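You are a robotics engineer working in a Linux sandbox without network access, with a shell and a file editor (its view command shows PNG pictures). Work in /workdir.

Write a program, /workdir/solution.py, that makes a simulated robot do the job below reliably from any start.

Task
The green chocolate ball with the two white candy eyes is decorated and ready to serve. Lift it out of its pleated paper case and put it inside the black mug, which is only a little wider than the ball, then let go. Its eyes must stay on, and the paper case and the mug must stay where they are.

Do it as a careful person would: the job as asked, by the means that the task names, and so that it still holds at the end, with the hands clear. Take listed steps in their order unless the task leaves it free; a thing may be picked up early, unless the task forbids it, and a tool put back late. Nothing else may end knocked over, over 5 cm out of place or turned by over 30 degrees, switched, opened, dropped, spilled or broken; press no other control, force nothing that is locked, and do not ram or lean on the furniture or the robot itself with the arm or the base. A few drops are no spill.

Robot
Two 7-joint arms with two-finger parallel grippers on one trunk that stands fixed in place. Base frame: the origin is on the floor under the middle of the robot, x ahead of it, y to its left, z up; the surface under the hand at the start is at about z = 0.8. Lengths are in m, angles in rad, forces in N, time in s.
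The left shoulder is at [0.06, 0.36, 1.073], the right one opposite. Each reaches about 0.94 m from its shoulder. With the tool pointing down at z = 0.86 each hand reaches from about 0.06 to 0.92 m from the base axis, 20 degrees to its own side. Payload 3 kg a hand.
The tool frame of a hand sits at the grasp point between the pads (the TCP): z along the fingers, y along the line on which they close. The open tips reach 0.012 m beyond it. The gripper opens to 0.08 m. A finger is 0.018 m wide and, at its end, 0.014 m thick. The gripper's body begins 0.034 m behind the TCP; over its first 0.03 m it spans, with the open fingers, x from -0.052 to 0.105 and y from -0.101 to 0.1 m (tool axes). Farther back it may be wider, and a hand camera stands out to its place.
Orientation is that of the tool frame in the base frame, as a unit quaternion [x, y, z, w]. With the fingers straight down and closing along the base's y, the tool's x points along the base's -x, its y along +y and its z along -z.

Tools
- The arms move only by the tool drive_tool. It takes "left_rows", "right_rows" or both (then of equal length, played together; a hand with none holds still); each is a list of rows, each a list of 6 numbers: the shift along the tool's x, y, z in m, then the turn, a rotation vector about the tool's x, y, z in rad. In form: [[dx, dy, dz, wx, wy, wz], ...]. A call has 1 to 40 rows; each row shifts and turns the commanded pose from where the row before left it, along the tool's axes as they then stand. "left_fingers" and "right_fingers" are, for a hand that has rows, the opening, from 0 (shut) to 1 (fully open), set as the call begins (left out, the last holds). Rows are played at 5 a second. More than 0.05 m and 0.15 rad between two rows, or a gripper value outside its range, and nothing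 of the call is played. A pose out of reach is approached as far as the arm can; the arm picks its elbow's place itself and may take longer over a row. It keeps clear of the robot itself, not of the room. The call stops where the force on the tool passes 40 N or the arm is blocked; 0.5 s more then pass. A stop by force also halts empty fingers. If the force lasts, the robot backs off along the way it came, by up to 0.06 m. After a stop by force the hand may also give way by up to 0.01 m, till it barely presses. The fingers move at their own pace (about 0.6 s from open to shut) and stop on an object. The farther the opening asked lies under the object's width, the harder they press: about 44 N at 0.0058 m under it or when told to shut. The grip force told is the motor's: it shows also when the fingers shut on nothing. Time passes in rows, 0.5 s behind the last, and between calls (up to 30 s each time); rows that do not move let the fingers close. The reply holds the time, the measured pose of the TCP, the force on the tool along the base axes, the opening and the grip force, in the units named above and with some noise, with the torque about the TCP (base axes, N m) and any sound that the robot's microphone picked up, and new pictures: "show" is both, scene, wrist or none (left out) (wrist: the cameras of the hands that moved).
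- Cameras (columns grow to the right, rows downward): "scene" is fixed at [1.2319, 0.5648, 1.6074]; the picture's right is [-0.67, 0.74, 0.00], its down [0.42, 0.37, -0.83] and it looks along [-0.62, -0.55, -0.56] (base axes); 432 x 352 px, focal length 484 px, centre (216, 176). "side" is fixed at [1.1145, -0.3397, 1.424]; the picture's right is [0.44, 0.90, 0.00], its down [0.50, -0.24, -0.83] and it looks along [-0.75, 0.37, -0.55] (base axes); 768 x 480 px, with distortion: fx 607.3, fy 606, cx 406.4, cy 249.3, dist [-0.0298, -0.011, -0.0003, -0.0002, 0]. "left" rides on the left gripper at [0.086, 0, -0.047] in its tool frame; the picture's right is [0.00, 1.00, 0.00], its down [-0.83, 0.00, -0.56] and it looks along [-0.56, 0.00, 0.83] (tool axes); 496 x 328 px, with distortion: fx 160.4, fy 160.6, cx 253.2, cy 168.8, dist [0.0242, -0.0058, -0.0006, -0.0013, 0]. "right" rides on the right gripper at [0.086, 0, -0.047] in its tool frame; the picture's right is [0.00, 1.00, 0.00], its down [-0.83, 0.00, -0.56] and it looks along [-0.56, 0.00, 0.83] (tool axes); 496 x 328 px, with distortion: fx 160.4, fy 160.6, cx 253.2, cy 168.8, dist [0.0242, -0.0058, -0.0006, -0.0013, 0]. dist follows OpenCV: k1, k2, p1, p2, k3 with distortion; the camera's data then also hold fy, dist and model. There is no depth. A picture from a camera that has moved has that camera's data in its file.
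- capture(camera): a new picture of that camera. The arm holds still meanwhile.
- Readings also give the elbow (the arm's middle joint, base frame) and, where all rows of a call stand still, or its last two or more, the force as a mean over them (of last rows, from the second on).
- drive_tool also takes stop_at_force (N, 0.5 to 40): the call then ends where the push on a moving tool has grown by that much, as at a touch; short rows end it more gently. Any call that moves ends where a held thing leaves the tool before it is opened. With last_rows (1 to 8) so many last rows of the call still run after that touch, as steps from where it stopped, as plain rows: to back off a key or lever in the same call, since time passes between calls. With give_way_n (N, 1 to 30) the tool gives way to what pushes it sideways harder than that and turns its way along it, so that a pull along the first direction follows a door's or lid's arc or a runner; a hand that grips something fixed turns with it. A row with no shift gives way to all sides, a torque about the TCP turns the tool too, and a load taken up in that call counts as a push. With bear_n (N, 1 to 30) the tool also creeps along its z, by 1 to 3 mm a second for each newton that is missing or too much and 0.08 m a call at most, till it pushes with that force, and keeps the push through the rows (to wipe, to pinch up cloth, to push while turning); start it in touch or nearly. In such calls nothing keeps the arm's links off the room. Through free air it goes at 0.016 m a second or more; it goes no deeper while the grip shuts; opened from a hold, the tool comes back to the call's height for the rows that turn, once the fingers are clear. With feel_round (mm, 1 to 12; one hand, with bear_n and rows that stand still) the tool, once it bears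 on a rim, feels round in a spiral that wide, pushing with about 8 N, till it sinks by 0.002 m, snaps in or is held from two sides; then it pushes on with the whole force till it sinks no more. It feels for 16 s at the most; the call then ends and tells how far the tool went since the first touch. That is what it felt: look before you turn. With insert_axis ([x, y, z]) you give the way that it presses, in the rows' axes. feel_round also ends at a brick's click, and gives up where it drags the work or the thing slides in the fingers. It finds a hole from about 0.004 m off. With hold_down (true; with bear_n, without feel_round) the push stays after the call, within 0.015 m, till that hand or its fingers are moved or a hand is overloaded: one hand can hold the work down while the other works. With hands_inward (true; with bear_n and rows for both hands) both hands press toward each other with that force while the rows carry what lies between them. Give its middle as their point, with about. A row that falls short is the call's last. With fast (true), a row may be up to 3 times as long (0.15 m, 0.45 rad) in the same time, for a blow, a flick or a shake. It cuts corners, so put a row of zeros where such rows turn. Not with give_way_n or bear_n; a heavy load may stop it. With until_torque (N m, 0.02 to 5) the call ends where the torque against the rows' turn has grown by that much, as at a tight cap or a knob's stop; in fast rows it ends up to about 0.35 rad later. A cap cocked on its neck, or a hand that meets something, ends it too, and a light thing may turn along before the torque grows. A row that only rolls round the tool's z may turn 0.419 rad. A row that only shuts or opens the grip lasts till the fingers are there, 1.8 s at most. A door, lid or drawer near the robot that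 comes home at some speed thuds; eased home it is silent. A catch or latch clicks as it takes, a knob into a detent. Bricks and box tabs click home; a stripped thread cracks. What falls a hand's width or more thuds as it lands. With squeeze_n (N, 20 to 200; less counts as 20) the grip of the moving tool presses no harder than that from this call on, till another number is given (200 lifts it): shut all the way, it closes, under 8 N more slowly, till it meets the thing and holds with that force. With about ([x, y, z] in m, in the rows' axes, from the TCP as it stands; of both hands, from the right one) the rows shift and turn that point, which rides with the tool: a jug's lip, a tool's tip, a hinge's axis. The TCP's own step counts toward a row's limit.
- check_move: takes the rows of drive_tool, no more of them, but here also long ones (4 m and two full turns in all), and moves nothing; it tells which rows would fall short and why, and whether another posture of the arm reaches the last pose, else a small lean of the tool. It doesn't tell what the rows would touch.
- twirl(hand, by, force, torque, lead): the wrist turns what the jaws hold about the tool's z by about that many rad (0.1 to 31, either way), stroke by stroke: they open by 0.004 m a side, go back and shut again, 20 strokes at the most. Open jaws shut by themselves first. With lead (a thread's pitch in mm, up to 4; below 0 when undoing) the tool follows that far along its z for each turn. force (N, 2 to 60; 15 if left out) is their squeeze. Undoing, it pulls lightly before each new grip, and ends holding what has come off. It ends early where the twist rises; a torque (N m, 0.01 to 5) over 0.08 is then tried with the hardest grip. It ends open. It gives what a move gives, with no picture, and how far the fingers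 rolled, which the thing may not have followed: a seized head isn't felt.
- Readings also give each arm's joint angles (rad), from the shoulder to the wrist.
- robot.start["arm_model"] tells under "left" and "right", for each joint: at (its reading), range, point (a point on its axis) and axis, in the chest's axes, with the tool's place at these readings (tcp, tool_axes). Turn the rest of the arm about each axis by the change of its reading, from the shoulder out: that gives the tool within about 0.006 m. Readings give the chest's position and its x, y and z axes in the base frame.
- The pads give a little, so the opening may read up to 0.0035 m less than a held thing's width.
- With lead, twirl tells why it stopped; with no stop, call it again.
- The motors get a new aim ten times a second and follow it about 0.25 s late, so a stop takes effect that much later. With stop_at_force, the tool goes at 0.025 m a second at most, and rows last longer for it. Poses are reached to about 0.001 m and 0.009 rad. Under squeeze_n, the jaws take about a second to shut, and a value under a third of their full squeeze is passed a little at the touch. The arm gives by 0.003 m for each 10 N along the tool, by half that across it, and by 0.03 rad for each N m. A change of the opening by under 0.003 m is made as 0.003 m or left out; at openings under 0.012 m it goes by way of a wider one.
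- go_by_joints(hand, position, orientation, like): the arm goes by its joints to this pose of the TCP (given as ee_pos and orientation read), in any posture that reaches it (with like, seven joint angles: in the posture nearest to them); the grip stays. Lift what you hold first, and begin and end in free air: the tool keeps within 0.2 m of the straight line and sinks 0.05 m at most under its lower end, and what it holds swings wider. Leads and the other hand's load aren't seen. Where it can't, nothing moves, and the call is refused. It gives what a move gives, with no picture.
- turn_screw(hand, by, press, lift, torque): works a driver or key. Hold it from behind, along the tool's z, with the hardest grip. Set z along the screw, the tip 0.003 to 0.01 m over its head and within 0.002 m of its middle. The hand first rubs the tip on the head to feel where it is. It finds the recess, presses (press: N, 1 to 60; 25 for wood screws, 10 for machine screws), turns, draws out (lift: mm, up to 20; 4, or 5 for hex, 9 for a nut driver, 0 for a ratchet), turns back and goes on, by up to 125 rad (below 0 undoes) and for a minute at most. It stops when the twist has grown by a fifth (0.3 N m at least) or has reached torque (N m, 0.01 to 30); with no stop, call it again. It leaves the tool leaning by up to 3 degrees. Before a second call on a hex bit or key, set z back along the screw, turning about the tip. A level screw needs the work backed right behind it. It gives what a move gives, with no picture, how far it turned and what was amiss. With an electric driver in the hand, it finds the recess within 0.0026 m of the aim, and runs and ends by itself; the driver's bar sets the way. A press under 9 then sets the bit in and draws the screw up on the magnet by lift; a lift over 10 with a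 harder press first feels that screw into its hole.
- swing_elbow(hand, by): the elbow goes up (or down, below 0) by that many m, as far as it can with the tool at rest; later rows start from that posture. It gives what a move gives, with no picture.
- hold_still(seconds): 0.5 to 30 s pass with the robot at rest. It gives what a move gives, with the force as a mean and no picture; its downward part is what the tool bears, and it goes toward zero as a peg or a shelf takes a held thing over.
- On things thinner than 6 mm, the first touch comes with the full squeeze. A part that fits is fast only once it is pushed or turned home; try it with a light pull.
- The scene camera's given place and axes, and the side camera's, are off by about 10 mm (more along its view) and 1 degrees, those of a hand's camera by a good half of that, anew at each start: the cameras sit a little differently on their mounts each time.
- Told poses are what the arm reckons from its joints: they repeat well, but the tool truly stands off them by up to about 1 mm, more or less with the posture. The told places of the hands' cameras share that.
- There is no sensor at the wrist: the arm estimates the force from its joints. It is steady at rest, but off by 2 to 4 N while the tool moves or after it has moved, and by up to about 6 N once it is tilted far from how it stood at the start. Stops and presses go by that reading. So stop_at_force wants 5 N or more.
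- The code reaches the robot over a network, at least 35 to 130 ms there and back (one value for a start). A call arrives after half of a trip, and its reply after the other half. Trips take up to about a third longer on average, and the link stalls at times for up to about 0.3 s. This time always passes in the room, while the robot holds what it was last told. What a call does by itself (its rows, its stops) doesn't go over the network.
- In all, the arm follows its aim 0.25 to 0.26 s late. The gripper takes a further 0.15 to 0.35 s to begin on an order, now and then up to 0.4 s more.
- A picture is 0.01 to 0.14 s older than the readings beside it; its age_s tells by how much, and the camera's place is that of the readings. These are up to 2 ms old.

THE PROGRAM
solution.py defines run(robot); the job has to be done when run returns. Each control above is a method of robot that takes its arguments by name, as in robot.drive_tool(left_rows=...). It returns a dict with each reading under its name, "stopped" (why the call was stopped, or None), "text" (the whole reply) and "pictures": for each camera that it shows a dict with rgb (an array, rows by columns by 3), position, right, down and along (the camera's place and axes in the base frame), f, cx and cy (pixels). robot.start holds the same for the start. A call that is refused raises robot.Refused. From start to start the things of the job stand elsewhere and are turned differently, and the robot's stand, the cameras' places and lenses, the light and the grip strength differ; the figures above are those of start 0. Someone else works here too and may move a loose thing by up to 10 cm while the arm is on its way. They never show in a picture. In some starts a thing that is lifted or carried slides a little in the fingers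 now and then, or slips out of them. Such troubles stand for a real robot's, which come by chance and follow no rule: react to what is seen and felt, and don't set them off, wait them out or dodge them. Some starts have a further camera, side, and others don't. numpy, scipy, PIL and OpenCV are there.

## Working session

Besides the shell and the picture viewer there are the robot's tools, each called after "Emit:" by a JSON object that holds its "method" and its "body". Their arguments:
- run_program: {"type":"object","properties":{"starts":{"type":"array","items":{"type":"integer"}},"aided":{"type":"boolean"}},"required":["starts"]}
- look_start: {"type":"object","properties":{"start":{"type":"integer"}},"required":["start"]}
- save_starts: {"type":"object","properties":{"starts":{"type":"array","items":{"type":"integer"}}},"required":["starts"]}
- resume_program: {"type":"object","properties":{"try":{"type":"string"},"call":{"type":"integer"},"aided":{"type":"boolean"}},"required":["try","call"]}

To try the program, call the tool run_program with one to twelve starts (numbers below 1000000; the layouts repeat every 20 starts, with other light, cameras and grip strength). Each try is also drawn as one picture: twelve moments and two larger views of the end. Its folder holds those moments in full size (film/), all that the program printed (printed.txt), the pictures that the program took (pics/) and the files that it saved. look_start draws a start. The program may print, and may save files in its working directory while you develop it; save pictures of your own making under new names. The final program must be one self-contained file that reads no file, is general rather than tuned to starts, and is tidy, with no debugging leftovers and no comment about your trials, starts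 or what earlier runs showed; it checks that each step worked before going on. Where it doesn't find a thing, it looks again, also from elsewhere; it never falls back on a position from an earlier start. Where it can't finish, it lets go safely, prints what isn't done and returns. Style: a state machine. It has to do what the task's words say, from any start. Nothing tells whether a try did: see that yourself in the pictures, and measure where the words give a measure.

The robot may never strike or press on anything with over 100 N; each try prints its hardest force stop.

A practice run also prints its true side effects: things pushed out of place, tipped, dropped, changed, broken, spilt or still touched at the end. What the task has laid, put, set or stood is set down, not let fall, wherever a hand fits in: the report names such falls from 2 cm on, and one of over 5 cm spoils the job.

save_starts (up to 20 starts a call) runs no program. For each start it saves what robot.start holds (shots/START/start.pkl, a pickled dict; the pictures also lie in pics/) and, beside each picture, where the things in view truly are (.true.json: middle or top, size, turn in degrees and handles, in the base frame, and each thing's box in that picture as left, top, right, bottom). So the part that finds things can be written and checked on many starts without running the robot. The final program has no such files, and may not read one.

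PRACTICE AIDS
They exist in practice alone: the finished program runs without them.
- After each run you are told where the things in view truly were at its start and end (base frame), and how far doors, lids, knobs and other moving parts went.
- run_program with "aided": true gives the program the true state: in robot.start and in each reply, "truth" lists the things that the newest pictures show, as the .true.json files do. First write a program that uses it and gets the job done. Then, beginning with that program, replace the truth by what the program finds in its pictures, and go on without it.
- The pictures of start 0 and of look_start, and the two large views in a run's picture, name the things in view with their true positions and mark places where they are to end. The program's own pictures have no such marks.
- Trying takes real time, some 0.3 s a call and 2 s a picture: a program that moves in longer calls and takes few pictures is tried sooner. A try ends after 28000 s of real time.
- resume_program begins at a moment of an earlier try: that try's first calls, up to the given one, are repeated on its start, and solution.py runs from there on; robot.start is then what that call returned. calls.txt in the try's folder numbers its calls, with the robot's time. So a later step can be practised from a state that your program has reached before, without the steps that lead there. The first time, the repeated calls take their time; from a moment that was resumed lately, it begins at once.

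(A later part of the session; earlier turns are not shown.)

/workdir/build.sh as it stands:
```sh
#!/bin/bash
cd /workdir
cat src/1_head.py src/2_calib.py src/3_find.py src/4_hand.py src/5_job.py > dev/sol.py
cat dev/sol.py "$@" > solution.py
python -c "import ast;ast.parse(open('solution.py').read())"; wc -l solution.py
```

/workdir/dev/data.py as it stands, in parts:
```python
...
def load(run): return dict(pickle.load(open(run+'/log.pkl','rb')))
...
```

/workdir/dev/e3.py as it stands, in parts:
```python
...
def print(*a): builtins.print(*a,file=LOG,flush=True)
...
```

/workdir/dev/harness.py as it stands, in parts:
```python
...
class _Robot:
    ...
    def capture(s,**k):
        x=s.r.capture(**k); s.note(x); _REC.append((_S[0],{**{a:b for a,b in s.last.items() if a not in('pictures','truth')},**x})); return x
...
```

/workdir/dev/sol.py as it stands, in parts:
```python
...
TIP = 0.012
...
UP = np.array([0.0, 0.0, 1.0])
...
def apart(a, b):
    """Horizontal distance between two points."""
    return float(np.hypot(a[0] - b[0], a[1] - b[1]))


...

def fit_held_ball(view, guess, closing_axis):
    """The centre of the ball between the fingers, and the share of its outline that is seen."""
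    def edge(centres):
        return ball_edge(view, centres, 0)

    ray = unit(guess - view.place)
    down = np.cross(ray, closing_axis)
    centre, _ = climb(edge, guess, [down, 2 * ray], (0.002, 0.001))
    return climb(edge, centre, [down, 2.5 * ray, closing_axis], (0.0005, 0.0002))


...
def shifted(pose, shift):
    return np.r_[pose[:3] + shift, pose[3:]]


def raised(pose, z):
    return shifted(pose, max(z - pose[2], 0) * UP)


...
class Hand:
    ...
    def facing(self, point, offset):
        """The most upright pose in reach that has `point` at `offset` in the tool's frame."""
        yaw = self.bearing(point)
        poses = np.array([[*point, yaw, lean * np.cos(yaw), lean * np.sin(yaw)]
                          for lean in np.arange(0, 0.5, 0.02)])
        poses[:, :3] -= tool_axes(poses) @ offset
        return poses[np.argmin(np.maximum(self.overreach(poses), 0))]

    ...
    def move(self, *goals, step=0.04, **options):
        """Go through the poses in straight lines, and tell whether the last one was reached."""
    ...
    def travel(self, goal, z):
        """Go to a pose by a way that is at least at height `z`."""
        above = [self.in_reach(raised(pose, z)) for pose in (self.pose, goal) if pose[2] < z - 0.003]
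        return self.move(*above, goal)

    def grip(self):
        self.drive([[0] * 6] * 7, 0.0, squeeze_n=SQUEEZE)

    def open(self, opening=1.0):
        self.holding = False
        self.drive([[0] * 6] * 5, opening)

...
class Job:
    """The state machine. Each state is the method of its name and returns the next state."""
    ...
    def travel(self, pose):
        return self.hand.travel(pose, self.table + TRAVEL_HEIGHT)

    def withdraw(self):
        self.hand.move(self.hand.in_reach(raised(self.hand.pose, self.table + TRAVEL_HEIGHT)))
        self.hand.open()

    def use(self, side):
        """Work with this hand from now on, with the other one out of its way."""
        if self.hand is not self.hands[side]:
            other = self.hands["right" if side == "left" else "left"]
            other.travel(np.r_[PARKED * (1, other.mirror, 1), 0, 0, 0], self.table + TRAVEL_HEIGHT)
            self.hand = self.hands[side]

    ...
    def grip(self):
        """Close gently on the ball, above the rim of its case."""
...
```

View /workdir/runs/009_start56/film.png

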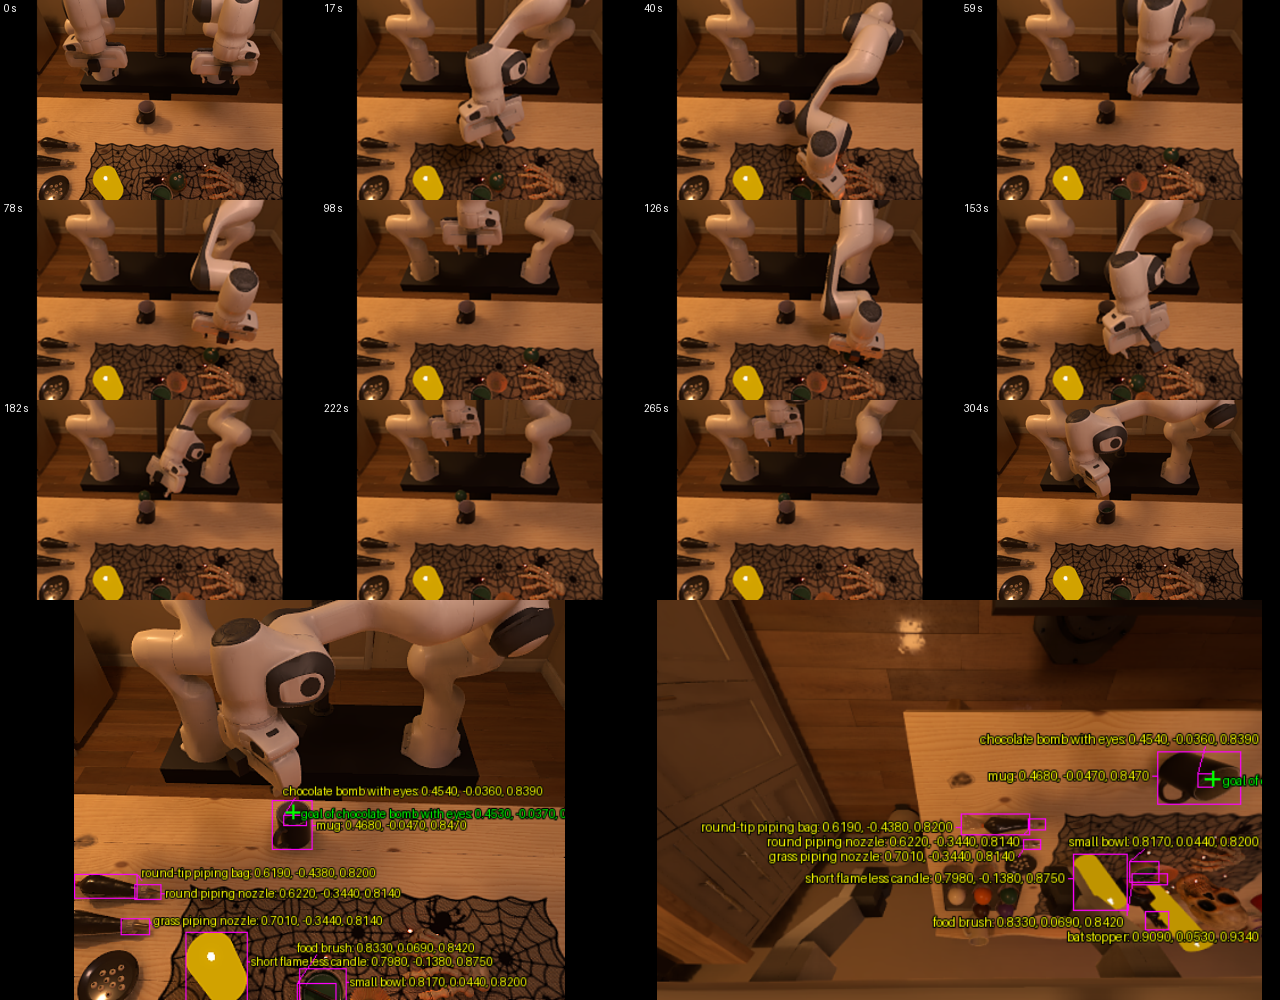

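```bash
cd /workdir; for d in runs/00[6-9]_start*; do echo "== ${d##*/}"; grep -E "^LIFT|held_ball|left the tool|INJECT|^LOWER|^RECOVER" $d/log.txt | sed -E 's/stopped in //; s/\(left hand\): the held thing left the tool; the commanded pose is now the measured one/OUT/; s/^ +//; s/left \[[^]]*\] //; s/fit_held_ball/H/; s/ +/ /g' | tr '\n' '|' | cut -c1-900; done; python - <<'E'
import json,glob
f=sorted(glob.glob('/workdir/shots/*/pics/*scene.true.json'))[0]
d=json.load(open(f))
d=d if isinstance(d,list) else d.get('things',d)
for t in d:
    if any(k in t['name'] for k in ('case','bomb','mug','eye')): print(t)
E
```

```text
== 006_start40
LIFT t=90 open 0.0619 tips/ball [ 0.2 -3.5 -1.4] |H 0.77 off [0.1 2. 0.3] err [ 2.7 0.4 -1.1]|LOWER t=97 open 0.0619 |
== 006_start41
LIFT t=71 open 0.0619 tips/ball [-0.7 -1.6 1.6] |H 0.81 off [ 0.5 0.7 -2.9] err [ 1.3 -0.1 1.3]|LOWER t=78 open 0.0616 |
== 006_start42
== 007_start42
LIFT t=44 open 0.0621 tips/ball [ 0.4 -1.6 -0. ] |H 0.74 off [-1.1 1.5 0.4] err [ 0.4 0.2 -0.1]|LOWER t=50 open 0.0621 |
== 007_start43
LIFT t=42 open 0.0619 tips/ball [-0.4 -0.9 1.1] |
== 007_start44
LIFT t=40 open 0.0619 tips/ball [-0.4 -2.9 1.3] |STOP row 4 OUT thud 44.9|RECOVER t=45 open 0.0473 |LIFT t=84 open 0.0619 tips/ball [-1.8 -0. -0.6] |H 0.80 off [ 2.8 -2.2 -5.5] err [ 2. -1.4 -2.8]|LOWER t=93 open 0.0616 |
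== 007_start45
LIFT t=41 open 0.0615 tips/ball [-1.5 0.1 2.9] |H 0.84 off [ 0.3 0.1 -4.3] err [0.1 1.1 1.4]|LOWER t=49 open 0.0612 |
== 007_start46
LIFT t=42 open 0.0621 tips/ball [-1.7 -1.6 0. ] |STOP row 4 OUT thud 44.9|RECOVER t=45 open 0.0564 |LIFT t=84 open 0.0621 tips/ball [-0.3 -1.9 -0.3] |H 0.82 off [-0.4 0.8 -0.3] err [ 0.4 0.1 -1.2]|LOWER t=91 open 0.0621 |
== 007_start47
LIFT t=40 open 0.0618 tips/ball [ 0.7 -3.1 0.2] |STOP row 23 OUT thud 48.7|RECOVER t=49 open 0.0422 |LIFT t=93 right [ 690.3 -369.4 845.1] open 0.0618 tips/ball [-1.7 0.6 1.1] |H 0.76 off [ 0.6 2.2 -7.3] err [-1.4 0.9 -0.3]|LOWER t=100 right [ 476. -214.4 988. ] open 0.0606 |
== 008_start43
LIFT t=42 open 0.0619 tips/ball [2.2 0.1 1.1]|H 0.72 off [ 1.2 0.7 -0.1] err [1.8 0.5 1. ]|INJECT drop at [554.7 42.8 957.3] row 10 18|RECOVER t=50 open 0.0719 |LIFT t=85 open 0.0619 tips/ball [ 0.4 -0.2 1.2]|H 0.79 off [0.5 0.1 0.3] err [ 0.8 -0.2 0.9]|H 0.81 off [ 1.2 0.6 -0.7] err [ 2.1 -0.6 0.4]|LOWER t=91 open 0.0619 |
== 008_start48
LIFT t=40 open 0.0618 tips/ball [ 2.4 -0.4 -0.6]|H 0.73 off [1. 0.6 1.1] err [ 0.9 0.2 -0.1]|INJECT drop at [538.2 -12.5 955. ] row 8 19|RECOVER t=47 open 0.0718 |LIFT t=83 open 0.0618 tips/ball [ 1.4 -0. -0.4]|H 0.76 off [-0.6 1.8 1. ] err [0.2 1.1 0.2]|H 0.82 off [ 0.1 0.2 -0.2] err [ 0.6 -0.7 -0.9]|LOWER t=88 open 0.0618 |
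== 008_start49
LIFT t=40 open 0.0619 tips/ball [ 2.5 1.9 -1.2]|H 0.69 off [0. 0.7 2.7] err [ 0.1 0.9 -0. ]|INJECT drop at [ 494.3 -103.7 953.9] row 13 24|RECOVER t=48 open 0.072 |LIFT t=86 open 0.0619 tips/ball [ 0.9 1.3 -0.3]|H 0.84 off [-0.2 0.8 -0.1] err [ 0.4 0.2 -0.8]|H 0.82 off [0.8 0.2 0.9] err [1.2 0.2 0.6]|LOWER t=91 open 0.0619 |
== 008_start50
LIFT t=40 open 0.062 tips/ball [ 1.3 -1.1 -0.1]|H 0.74 off [-1.4 1.1 0.5] err [1. 0.8 0.1]|INJECT drop at [670.8 33.8 955.4] row 4 12|RECOVER t=47 open 0.0719 |LIFT t=81 open 0.062 tips/ball [ 3.3 0.1 -0.7]|H 0.61 off [-1.3 -1.4 1.7] err [-0.3 -0.2 1.8]|H 0.65 off [-0.1 2.3 3. ] err [-2.1 3.6 2. ]|LOWER t=87 open 0.062 |
== 008_start51
LIFT t=41 open 0.0618 tips/ball [ 0.6 -0.8 0.4]|H 0.76 off [-0.1 0.2 0.5] err [ 0.1 -0.5 0.3]|INJECT drop at [757.1 54.9 936.5] row 2 23|RECOVER t=47 open 0.072 |LIFT t=89 open 0.0618 tips/ball [ 2.5 -2.5 0.3]|H 0.68 off [-2.7 -0.6 -0.5] err [-0.7 -0.5 -0.7]|H 0.75 off [-0.7 1.3 1.4] err [1. 0.1 1.9]|LOWER t=96 open 0.0618 |
== 008_start52
LIFT t=40 open 0.0619 tips/ball [ 0.9 -0. 0.7]|H 0.75 off [0.6 0.7 0.4] err [0.2 0. 0.5]|INJECT drop at [ 567.4 -164.6 956.7] row 16 21|RECOVER t=49 open 0.072 |LIFT t=93 right [812.4 -57.1 844.9] open 0.0619 tips/ball [-0.5 -1.2 1. ]|H 0.81 off [ 0.9 -0.8 -1.2] err [-0.1 -1.1 -0.4]|H 0.74 off [ 2.1 -1.4 -8.2] err [ 0.7 -1.7 -1.6]|LOWER t=100 right [ 494.6 -232.2 957.6] open 0.0606 |
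== 009_start53
LIFT t=43 open 0.0618 tips/ball [-0.4 -0.7 0.7]|H 0.74 off [-0.4 1.1 1.3] err [0.2 0.8 1.4]|STOP row 12 OUT thud 49.2|RECOVER t=49 open 0.0438 |LIFT t=88 open 0.0618 tips/ball [0.9 1. 1. ]|H 0.75 off [-0.8 1.4 0.4] err [-0.5 1. 1. ]|INJECT gap [ 818.2 -101.1] eyes [34, 34]|RECOVER t=96 open 0.0799 |LIFT t=143 right [ 825.4 -112.8 846.7] open 0.0616 tips/ball [-0.5 0.3 3.1]|STOP row 6 (right hand): the held thing left the tool; the commanded pose is now the measured one None 144.7|RECOVER t=145 right [ 817.2 -106.4 893.3] open 0.0585 |LIFT t=189 right [803.9 -83.4 845.8] open 0.0618 tips/ball [-1.1 0.6 1.8]|STOP row 6 (right hand): the held thing left the tool; the commanded pose is now the measured one None 190.5|RECOVER t=190 right [803.1 -82.4 890.4] open 0.0528 |LIFT t=232 right [ 790.9 -106.7 848.1] open 0.0612 tips/ball [-2.9 1.4 4.9]|H 0.80 off [ 0.2 -0.3 -3.9] err [-2.7 0.6 0.9]|I
== 009_start54
LIFT t=40 open 0.062 tips/ball [ 0.5 -1. 0. ]|H 0.76 off [0.8 1.4 1.4] err [0.8 0.2 0.7]|INJECT mug [ 454.2 -306.2] eyes [35, 34]|RECOVER t=51 open 0.08 |
== 009_start55
LIFT t=42 open 0.0619 tips/ball [ 0.4 1.7 -1.4]|H 0.79 off [-0.3 1.1 0.3] err [ 0.6 1.4 -1.7]|INJECT mug [ 462. -174.1] eyes [34, 35]|RECOVER t=52 open 0.08 |LIFT t=91 open 0.0619 tips/ball [ 1.7 1.5 -0.5]|H 0.77 off [ 2.8 -0.2 -6.3] err [ 2.9 0.1 -2.6]|INJECT mugrim [406.2 -89. ] eyes [34, 35]|RECOVER t=100 open 0.08 |
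== 009_start56
LIFT t=40 open 0.0619 tips/ball [2.1 0.1 1.2]|H 0.70 off [-4. 3.9 3.4] err [-2.5 3.1 7.5]|STOP row 17 OUT thud 47.6|RECOVER t=48 open 0.0359 |LIFT t=88 open 0.0619 tips/ball [-0.3 1.4 0. ]|STOP row 6 OUT None 89.1|RECOVER t=89 open 0.056 |LIFT t=129 open 0.0619 tips/ball [0.7 1.6 0. ]|H 0.78 off [-0.4 0.7 -0.3] err [0. 1.2 0.5]|STOP row 15 OUT thud 134.5|RECOVER t=134 open 0.0369 |LIFT t=172 open 0.0619 tips/ball [0.2 0.3 1.5]|H 0.72 off [-0. 1.1 -1.4] err [ 0.1 1.2 -0.1]|INJECT mug [397.7 13.5] eyes [34, 35]|RECOVER t=182 open 0.08 |LIFT t=250 open 0.0587 tips/ball [ 0.4 -3.6 10.7]|H 0.65 off [ -1. 3.6 -11.1] err [-0.2 0.2 -1.2]|STOP row 4 OUT thud 252.7|RECOVER t=253 open 0.0481 |LIFT t=290 open 0.0617 tips/ball [-1. 0.2 1.2]|H 0.75 off [ 1.3 -1.6 0.2] err [ 0.9 -1.5 1.8]|H 0.71 off [ 1.1 -0.4 -5.4] err [ 1.1 -0.1 -0. ]|LOWER t=297 open 0.061 |
== 009_start57
LIFT t=40 open 0.0619 tips/ball [ 2.4 -2.3 -0.9]|H 0.70 off [0.9 1.1 1.1] err [ 1.7 -1.7 -0.1]|INJECT case [686.5 10.4] eyes [34, 35]|RECOVER t=50 open 0.0802 |LIFT t=89 open 0.0619 tips/ball [0.1 0.5 0. ]|H 0.73 off [ 1.9 1. -0.5] err [ 0.9 0.6 -0.6]|INJECT mug [416.7 -96.7] eyes [34, 34]|RECOVER t=98 open 0.0802 |LIFT t=138 open 0.0619 tips/ball [-0.1 -0.1 0. ]|H 0.75 off [ 2.4 1.2 -2.9] err [ 2.1 0.5 -2.9]|INJECT bones [641.5 69. ] eyes [35, 34]|RECOVER t=148 open 0.0802 |LIFT t=187 open 0.0619 tips/ball [3. 1. 0.5]|H 0.69 off [-1.4 3. -1.4] err [-0.4 0.9 -1.8]|H 0.72 off [-1. 2.9 -1. ] err [-0.8 1. -0.6]|LOWER t=192 open 0.0619 |
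== 009_start58
LIFT t=40 open 0.0619 tips/ball [0.4 1.3 0.2]|STOP row 5 OUT None 41.8|RECOVER t=42 open 0.0381 |LIFT t=83 open 0.0619 tips/ball [-0.4 -1.4 0.9]|H 0.75 off [0.2 2.2 0.9] err [-0.2 1.2 1.3]|INJECT mug [ 397.9 -281.6] eyes [34, 34]|RECOVER t=95 open 0.0798 |
{'name': 'chocolate bomb with eyes', 'centre': [0.762, 0.053, 0.833], 'size': [0.064, 0.064, 0.064], 'yaw': -90.0, 'tilt': 0, 'foot_top_z': [0.801, 0.866], 'box': [166, 289, 197, 321]}
{'name': 'mug', 'centre': [0.509, -0.055, 0.847], 'size': [0.116, 0.078, 0.095], 'yaw': -176.0, 'tilt': 0, 'foot_top_z': [0.8, 0.895], 'handles': [[0.456, -0.059, 0.855]], 'box': [201, 198, 237, 247]}
{'name': 'left eye of the bomb', 'centre': [0.756, 0.059, 0.866], 'size': [0.011, 0.01, 0.004], 'yaw': -79.0, 'tilt': 15, 'foot_top_z': [0.862, 0.87]}
{'name': 'eye dish', 'centre': [0.805, -0.41, 0.807], 'size': [0.11, 0.11, 0.014], 'yaw': -90.0, 'tilt': 0, 'foot_top_z': [0.8, 0.814], 'box': [20, 214, 65, 242]}
{'name': 'right eye of the bomb', 'centre': [0.763, 0.043, 0.866], 'size': [0.011, 0.01, 0.004], 'yaw': -116.0, 'tilt': 16, 'foot_top_z': [0.862, 0.87]}
{'name': 'paper case of the bomb with eyes', 'centre': [0.762, 0.05, 0.815], 'size': [0.079, 0.079, 0.029], 'yaw': -70.0, 'tilt': 0, 'foot_top_z': [0.8, 0.829], 'box': [162, 294, 199, 323]}
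{'name': 'paper case', 'centre': [0.815, -0.535, 0.814], 'size': [0.079, 0.079, 0.029], 'yaw': -90.0, 'tilt': 0, 'foot_top_z': [0.8, 0.829], 'box': [0, 195, 28, 218]}
```

```bash
cd /workdir; for d in runs/002_start0 runs/003_start0 runs/004_start19 runs/005_start21; do echo "== $d"; head -c 1500 $d/printed.txt; echo; wc -l $d/solution.py; done; ls dev; sed -n 1,80p runs/003_start0/solution.py | cut -c1-200
```

```text
== runs/002_start0
[0.762 0.053 0.833] [ 0.52795372 -0.05367463  0.895     ]
go [ 0.4  -0.55  1.2 ] err [ 0.6  0.3 -0.1] [ 0.002 -0.002  0.   ] None [-0.3, -0.8, 0.7] 0.08 0.2 2.8
go [ 0.528  -0.0537  1.015 ] err [-0.8 -0.3  0.5] [ 0.0016 -0.0023  0.0003] None [0.3, 0.7, -0.3] 0.08 0.0 5.3
Traceback (most recent call last):
  File "solution.py", line 43, in run
    L.go(mc+[0,0,0.05],R); L.shot('mug5')
    ~~~~^^^^^^^^^^^^^^^^^
  File "solution.py", line 28, in go
    r=s.drive(s.rows(p,R,step), **k)
              ~~~~~~^^^^^^^^^^
  File "solution.py", line 14, in rows
    p0, R0 = s.p, s.R
             ^^^
  File "solution.py", line 10, in p
    def p(s): return np.array(s.last[s.side+'_ee_pos'])
                              ~~~~~~^^^^^^^^^^^^^^^^^^
KeyError: 'left_ee_pos'

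57 runs/002_start0/solution.py
== runs/003_start0
[0.762 0.053 0.833] [ 0.52795372 -0.05367463  0.895     ]
go [ 0.4  -0.55  1.2 ] err [ 0.6  0.3 -0.1] [ 0.002 -0.002  0.   ] None [-0.3, -0.8, 0.7] 0.08 0.2 2.8
go [ 0.528  -0.0537  1.015 ] err [-0.8 -0.3  0.5] [ 0.0016 -0.0023  0.0003] None [0.3, 0.7, -0.3] 0.08 0.0 5.3
go [ 0.528  -0.0537  0.945 ] err [-0.6  0.4 -0.4] [-0.0003 -0.002   0.0003] None [0.0, 1.0, -1.4] 0.08 0.0 6.6
go [ 0.528  -0.0537  1.015 ] err [ 0.9 -0.1  0.4] [-0.0013  0.0043  0.0003] None [0.2, 0.3, -2.4] 0.08 0.1 8.0
go [0.742 0.053 0.993] err [ 0.1 -0.7  0.4] [-0.0043 -0.0013 -0.0017] None [-1.2, 1.4, -1.1] 0.08 0.1 10.2
go [0.762 0.053 0.893] err [ 0.1  0.2 -0.4] [ 0.0023  0.0016 -0.002 ] None [-1.4, 1.4, 0.0] 0.08 0.0 11.6
go [0.762 0.053 0.845] err [0.  0.3 0. ] [ 0.0039 -0.0007 -0.002 ] None [0.7, 0.5, -1.0] 0.08 0.0 14.2
clock: 17.2
left_ee_pos: [0.762, 0.0534, 0.8449]
left_orientation: [0.175, 0.984, 0.002, 0.0]
left_force: [0.7, 0.5, -1.1]
left_mean force: [0.69, 0.51, -1.08]
left_wrist_torque: [-0.23, -0.06, 0.0]
left_opening: 0.062
left_grasp_force: 16.9
left_joint angles: [0.316, 0.983, 0.15, 1.141, -0.15, 1.031, 0.126]
left_elbow: [0.349, 0.252, 1.18]
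right_ee_pos: [0.4004, -0.5495, 1.2001]
right_orientation: [0.0, 1.0, 0.0, 0.0]
right_force: [-2.7, 0.2, 1.7]
right_mean force: [-2.65, 0.13, 1.7]
right_wrist_torque: [-0.01, -0.22, -0.04]
right_opening: 0.08
right_grasp_force: 0.1
right_joint angles: [-0.133, -0.565, -0.291, 2.264, -0.155, 1.426, -0.356]
right_elbow: [-0.045, -0.3699, 1.3819]
l
57 runs/003_start0/solution.py
== runs/004_start19
go [ 0.35 -0.55  1.2 ] err [ 0.5  0.4 -0.4] [0. 0. 0.]  [0.9, 0.3, 1.3] 0.08 0.0 4.3
go [0.42 0.   1.15] err [-0.1 -0.6 -0.2] [ 0.0017 -0.0033 -0.0022]  [0.4, -1.4, 0.0] 0.08 0.0 7.1
   c0 ball [0.811 0.003 0.833] rel [-457.    4.  212.] mug [0.489 0.006 0.895]
   scene ball [0.811 0.003 0.833] rel [-457.    4.  212.] mug [0.489 0.006 0.895]
go [0.5928 0.003  1.053 ] err [-0.3  0.9  0.2] [-0.002  0.004  0.002]  [-1.8, -0.3, 2.5] 0.08 0.0 8.9
   c1 ball [0.811 0.003 0.833] rel [-219.   -1.  219.] mug [0.489 0.006 0.895]
go [0.7234 0.003  1.0203] err [-34.5   0.4   8.5] [ 0.     -0.1227  0.    ]  [-0.2, -1.4, 0.3] 0.08 0.1 10.8
   c2 ball [0.811 0.003 0.833] rel [-179.   -0.  146.] mug [0.489 0.006 0.895]
go [ 0.6738 -0.0702  1.0446] err [-0.3  0.4  0.2] [0.0016 0.0019 0.002 ]  [1.2, 0.3, 0.5] 0.08 0.0 13.8
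   c3 ball [0.811 0.003 0.833] rel [-147.  -90.  198.] mug [0.489 0.006 0.895]
go [ 0.6138 -0.0974  1.0483] err [21.8 10.5 -1.6] [-0.1386 -0.0828  0.4285]  [-1.5, -1.8, 1.0] 0.08 0.0 16.3
   c4 ball [0.811 0.003 0.833] rel [-207.  -39.  200.] mug [0.489 0.006 0.895]
go [0.6138 0.1034 1.0483] err [-0.2 -0.6  0.3] [-0.0054 -0.0062 -0.0004]  [-0.6, -1.2, 0.7] 0.08 0.0 18.8
   c5 ball [0.811 0.003 0.833] rel [-217.  -14.  220.] mug [0.489 0.006 0.895]
go [0.7052 0.0849 1.0446] err [ 0.2  1.4 -1.4] [ 0.0031  0.0066 -0.0025]  [-1.4, -0.8, 1.1] 0.08 0.0 22.6
   c6 ball [0.811 0.003 0.833] rel [-111.  101.  199.] mug [0.489 0.006 0.895]
go [ 0.7004 -0.0034  1.0203] err [ 0.3 -0.4  0
80 runs/004_start19/solution.py
== runs/005_start21

87 runs/005_start21/solution.py
data.py
det.py
e1.py
e2.py
e3.py
harness.py
inject.py
lib.py
show.py
sol.py
stress.py
sum.sh
t1.py
t10.py
t10b.py
t11.py
t12.py
t13.py
t14.py
t15.py
t16.py
t17.py
t2.py
t3.py
t4.py
t5.py
t6.py
t7.py
t8.py
t9.py
vis.py
import numpy as np, pickle
from scipy.spatial.transform import Rotation as Rot
DOWN = np.diag([-1.0, 1.0, -1.0])
def attitude(yaw, lean=0.0):
    return Rot.from_euler('ZY', [yaw, -lean]).as_matrix() @ DOWN
class Arm:
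    def __init__(s, robot, side):
        s.robot, s.side = robot, side; s.last = robot.start; s.log=[]
    @property
    def p(s): return np.array(s.last[s.side+'_ee_pos'])
    @property
    def R(s): return Rot.from_quat(s.last[s.side+'_orientation']).as_matrix()
    def rows(s, p, R, step=0.03, turn=0.1):
        p0, R0 = s.p, s.R
        w = Rot.from_matrix(R0.T @ R).as_rotvec()
        n = int(max(1, np.ceil(np.linalg.norm(p-p0)/step), np.ceil(np.linalg.norm(w)/turn)))
        out=[]
        for i in range(n):
            Ri = R0 @ Rot.from_rotvec(w*i/n).as_matrix()
            out.append([float(v) for v in np.r_[Ri.T @ (p-p0)/n, w/n]])
        return out
    def drive(s, rows, fingers=None, **k):
        k[s.side+'_rows']=rows
        if fingers is not None: k[s.side+'_fingers']=fingers
        s.last = s.robot.drive_tool(**k); return s.last
    def go(s, p, R, step=0.03, **k):
        p=np.array(p,float)
        r=s.drive(s.rows(p,R,step), **k)
        print('go',np.round(p,4),'err',np.round((s.p-p)*1e3,1),np.round(Rot.from_matrix(s.R@R.T).as_rotvec(),4),r['stopped'],r[s.side+'_force'],r[s.side+'_opening'],r[s.side+'_grasp_force'],r['clock']
        return r
    def shot(s, tag, cam=None):
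        r=s.robot.capture(camera=cam or s.side); r={**{k:v for k,v in s.last.items() if k!='pictures'},**r}
        s.log.append((tag,r)); pickle.dump(s.log,open('log.pkl','wb')); return r
def run(robot):
    T={t['name']:t for t in robot.start['truth']}
    b=np.array(T['chocolate bomb with eyes']['centre']); m=T['mug']
    a=np.radians(m['yaw']); mc=np.array(m['centre'])-0.019*np.array([np.cos(a),np.sin(a),0]); mc[2]=0.895
    print(b,mc)
    L=Arm(robot,'left'); Rr=Arm(robot,'right')
    Rr.go([0.40,-0.55,1.2],attitude(0)); L.last=Rr.last
    R=attitude(-0.35,0.0)
    L.go(mc+[0,0,0.12],R); L.shot('mug12')
    L.go(mc+[0,0,0.05],R); L.shot('mug5')
    L.go(mc+[0,0,0.12],R)
    L.go(b+[-0.02,0,0.16],R); L.shot('b16')
    L.go(b+[0,0,0.06],R); L.shot('b6')
    L.go(b+[0,0,0.012],R,step=0.01,stop_at_force=8); L.shot('b0')
    r=L.drive([[0]*6]*6,fingers=0.0,squeeze_n=20); print(r['text']); L.shot('grip'); L.shot('grip','side')
    L.go(b+[0,0,0.05],R,step=0.01); L.shot('lift'); L.shot('lift','side')
    L.go(b+[0,0,0.13],R)
    L.go(mc+[0,0,0.07],R); L.shot('over')
    L.go(mc+[0,0,0.05],R); L.shot('over2')
    r=L.go(mc+[0,0,0.013],R,step=0.01,stop_at_force=6); L.shot('in'); L.shot('in','side')
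    r=L.drive([[0]*6]*4,fingers=0.9); print(r['text']); L.shot('rel')
    L.go(mc+[0,0,0.1],R); L.shot('up')
    r=L.go(mc+[0.08,0,0.12],R); L.shot('up2')
    print(r['text'])
```

```bash
cd /workdir; cat > dev/e4.py <<'E'

# ======== experiment: grip depths in the case
def run(robot):
    K={}
    def note(x):
        for t in x.get('truth') or []: K[t['name']]=t
    note(robot.start)
    B='chocolate bomb with eyes'; C='paper case of the bomb with eyes'
    job=Job(robot); job.use('left'); h=job.hand
    def st(tag):
        note(robot.capture(camera='left'))
        try: note(robot.capture(camera='side'))
        except robot.Refused: note(robot.capture(camera='scene'))
        print(tag,'tipz',round((h.pose[2]-TIP)*1e3,1),'open',h.opening,'stop',bool(h.stopped),'ball',K[B]['centre'],'case',K[C]['centre'],K[C]['size'],K[C]['tilt'],K[C]['foot_top_z'])
    st('start')
    for depth in (0.002,0.005,0.010):
        b=np.array(K[B]['centre']); b[2]=0.833
        pose=np.r_[b+(TIP-depth)*UP,-0.4,0,0]
        job.travel(shifted(pose,0.05*UP))
        h.move(pose,step=0.01,stop_at_force=6); st(f'down {depth}')
        h.grip(); st('grip')
        h.move(shifted(pose,0.02*UP),step=0.005); st('lift')
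        h.move(pose,step=0.005,stop_at_force=6); h.open(); h.move(shifted(pose,0.05*UP)); st('back')
E
./build.sh dev/e4.py
```

```text
1042 solution.py
```

Emit:
{"method": "run_program", "body": {"starts": [0], "aided": true}}

```text
start 0: the program ran to its end; ended at 56 s after 48 calls; force stops 0; side effects: none; picture: runs/010_start0/film.png
truly, at the start (base frame, m): chocolate bomb with eyes middle [0.762, 0.053, 0.833], turned -90.0 degrees; mug middle [0.509, -0.055, 0.847], turned -176.0 degrees; round piping nozzle middle [0.622, -0.394, 0.814], turned -4.0 degrees; grass piping nozzle middle [0.701, -0.394, 0.814], turned -177.0 degrees; short flameless candle middle [0.798, -0.188, 0.875], turned -50.0 degrees; round-tip piping bag middle [0.619, -0.488, 0.82]; grass-tip piping bag middle [0.702, -0.488, 0.821]; left eye of the bomb middle [0.756, 0.059, 0.866], turned -79.0 degrees; eye dish middle [0.805, -0.41, 0.807], turned -90.0 degrees; right eye of the bomb middle [0.763, 0.043, 0.866], turned -116.0 degrees; skull stopper middle [0.906, -0.122, 0.945], turned -108.0 degrees; skeleton hand ornament middle [0.748, 0.217, 0.821], turned -90.0 degrees; paper case of the bomb with eyes middle [0.762, 0.05, 0.815], turned -70.0 degrees; paper case middle [0.815, -0.535, 0.814], turned -90.0 degrees
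truly, at the end (base frame, m): chocolate bomb with eyes middle [0.763, 0.051, 0.835], turned -83.0 degrees; mug middle [0.509, -0.055, 0.847], turned -176.0 degrees; left eye of the bomb middle [0.755, 0.052, 0.868], turned -72.0 degrees; right eye of the bomb middle [0.765, 0.038, 0.866], turned -109.0 degrees; paper case of the bomb with eyes middle [0.761, 0.048, 0.815], turned -69.0 degrees; food brush middle [0.833, 0.019, 0.842], turned -111.0 degrees; small bowl middle [0.817, -0.006, 0.82], turned -90.0 degrees; string lights middle [0.861, 0.078, 0.81]; lace cloth middle [0.887, 0.08, 0.8], its own corners [[0.588, 0.479, 0.8], [0.588, -0.319, 0.8], [1.185, -0.32, 0.8], [1.185, 0.48, 0.8]], 100% lying open; potion bottle middle [0.909, 0.003, 0.858], turned -95.0 degrees; bat stopper middle [0.909, 0.003, 0.934], turned -95.0 degrees; skeleton hand ornament middle [0.748, 0.217, 0.821], turned -90.0 degrees; tall flameless candle middle [0.959, 0.115, 0.895], turned -90.0 degrees; potion bottle middle [0.906, -0.122, 0.864], turned -108.0 degrees; skull stopper middle [0.906, -0.122, 0.945], turned -108.0 degrees; short flameless candle middle [0.798, -0.188, 0.875], turned -50.0 degrees
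start tipz 1143.0 open 0.08 stop False ball [0.762, 0.053, 0.833] case [0.762, 0.05, 0.815] [0.079, 0.079, 0.029] 0 [0.8, 0.829]
down 0.002 tipz 831.1 open 0.08 stop False ball [0.762, 0.053, 0.833] case [0.762, 0.05, 0.815] [0.079, 0.079, 0.029] 0 [0.8, 0.829]
grip tipz 831.2 open 0.0619 stop False ball [0.762, 0.054, 0.833] case [0.762, 0.05, 0.815] [0.079, 0.079, 0.029] 0 [0.8, 0.83]
lift tipz 850.4 open 0.0619 stop False ball [0.762, 0.053, 0.853] case [0.762, 0.05, 0.815] [0.079, 0.079, 0.029] 0 [0.8, 0.829]
back tipz 881.1 open 0.0799 stop False ball [0.762, 0.053, 0.833] case [0.761, 0.05, 0.815] [0.079, 0.079, 0.029] 0 [0.8, 0.83]
down 0.005 tipz 828.9 open 0.08 stop False ball [0.762, 0.052, 0.834] case [0.761, 0.05, 0.815] [0.079, 0.079, 0.029] 2 [0.799, 0.831]
grip tipz 829.3 open 0.0636 stop False ball [0.762, 0.053, 0.836] case [0.76, 0.049, 0.815] [0.079, 0.079, 0.029] 2 [0.799, 0.832]
lift tipz 847.5 open 0.0623 stop False ball [0.762, 0.053, 0.854] case [0.762, 0.055, 0.821] [0.079, 0.079, 0.029] 22 [0.788, 0.855]
back tipz 877.7 open 0.08 stop False ball [0.762, 0.053, 0.834] case [0.761, 0.049, 0.814] [0.079, 0.079, 0.029] 0 [0.8, 0.829]
down 0.01 tipz 827.2 open 0.08 stop True ball [0.761, 0.05, 0.837] case [0.76, 0.048, 0.817] [0.079, 0.079, 0.029] 6 [0.796, 0.837]
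grip tipz 828.7 open 0.0638 stop False ball [0.761, 0.053, 0.835] case [0.76, 0.049, 0.815] [0.079, 0.079, 0.029] 2 [0.799, 0.832]
lift tipz 840.9 open 0.0624 stop False ball [0.761, 0.054, 0.848] case [0.761, 0.052, 0.819] [0.079, 0.079, 0.029] 15 [0.792, 0.847]
back tipz 872.0 open 0.08 stop False ball [0.763, 0.051, 0.835] case [0.761, 0.048, 0.815] [0.079, 0.079, 0.029] 0 [0.8, 0.83]
```

```bash
cd /workdir; cat > dev/e5.py <<'E'

# ======== experiment: how well grips of different depth hold
DEPTH=0.006
def run(robot):
    K={}
    def note(x):
        for t in x.get('truth') or []: K[t['name']]=t
    note(robot.start)
    B='chocolate bomb with eyes'
    job=Job(robot); job.use('left'); h=job.hand
    def ball():
        note(robot.capture(camera='left')); return np.array(K[B]['centre'])
    def off():
        return np.round((ball()-h.pose[:3]+TIP*UP)*1e3).astype(int).tolist(), h.opening
    job.travel(np.r_[0.6,0.05,1.1,0,0,0])
    b=ball(); home=b.copy(); out=[]; spot=np.r_[b[0]-0.2,b[1]+0.05,0.833]
    for attempt in range(4):
        job.travel(np.r_[0.55,0.05,1.15,0,0,0]); b=ball()
        if b[2]<0.8: out.append('floor'); break
        incase=apart(b,home)<0.01; b[2]=0.833
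        pose=h.facing(b,(TIP-(0.002 if incase else DEPTH))*UP)
        job.travel(shifted(pose,0.06*UP)); h.move(pose,step=0.01,stop_at_force=6); h.grip(); h.holding=True
        try:
            if incase and DEPTH>0.002:
                stage='first'
                h.move(shifted(pose,0.04*UP),step=0.01)
                p2=h.facing(spot,(TIP-0.002)*UP)
                h.move(shifted(p2,0.04*UP)); o=off(); out.append(('aside',o))
                h.move(shifted(p2,-o[0][2]*1e-3*UP+0.002*UP),step=0.01,stop_at_force=6)
                h.open(0.9); pose=h.facing(spot,(TIP-DEPTH)*UP); h.move(pose,step=0.01,stop_at_force=6); h.grip(); h.holding=True
            stage='lift'; out.append(('grip',off()))
            h.move(shifted(pose,0.05*UP),step=0.01); out.append(off())
            for k in range(4):
                stage=f'carry{k}'
                h.move(raised(h.pose,0.92),h.facing(np.r_[0.5+0.1*(k%2),0.3-0.28*(k%2),0.91],TIP*UP)); out.append(off())
            stage='down'
            h.move(h.facing(np.r_[0.6,0.02,0.835],(TIP-DEPTH)*UP),stop_at_force=6); h.open(); h.move(raised(h.pose,1.0)); break
        except BallLost:
            out.append(f'LOST {stage}'); h.holding=False; job.withdraw()
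    print(str(out).replace(' ',''))
E
./build.sh dev/e5.py
```

```text
1059 solution.py
```

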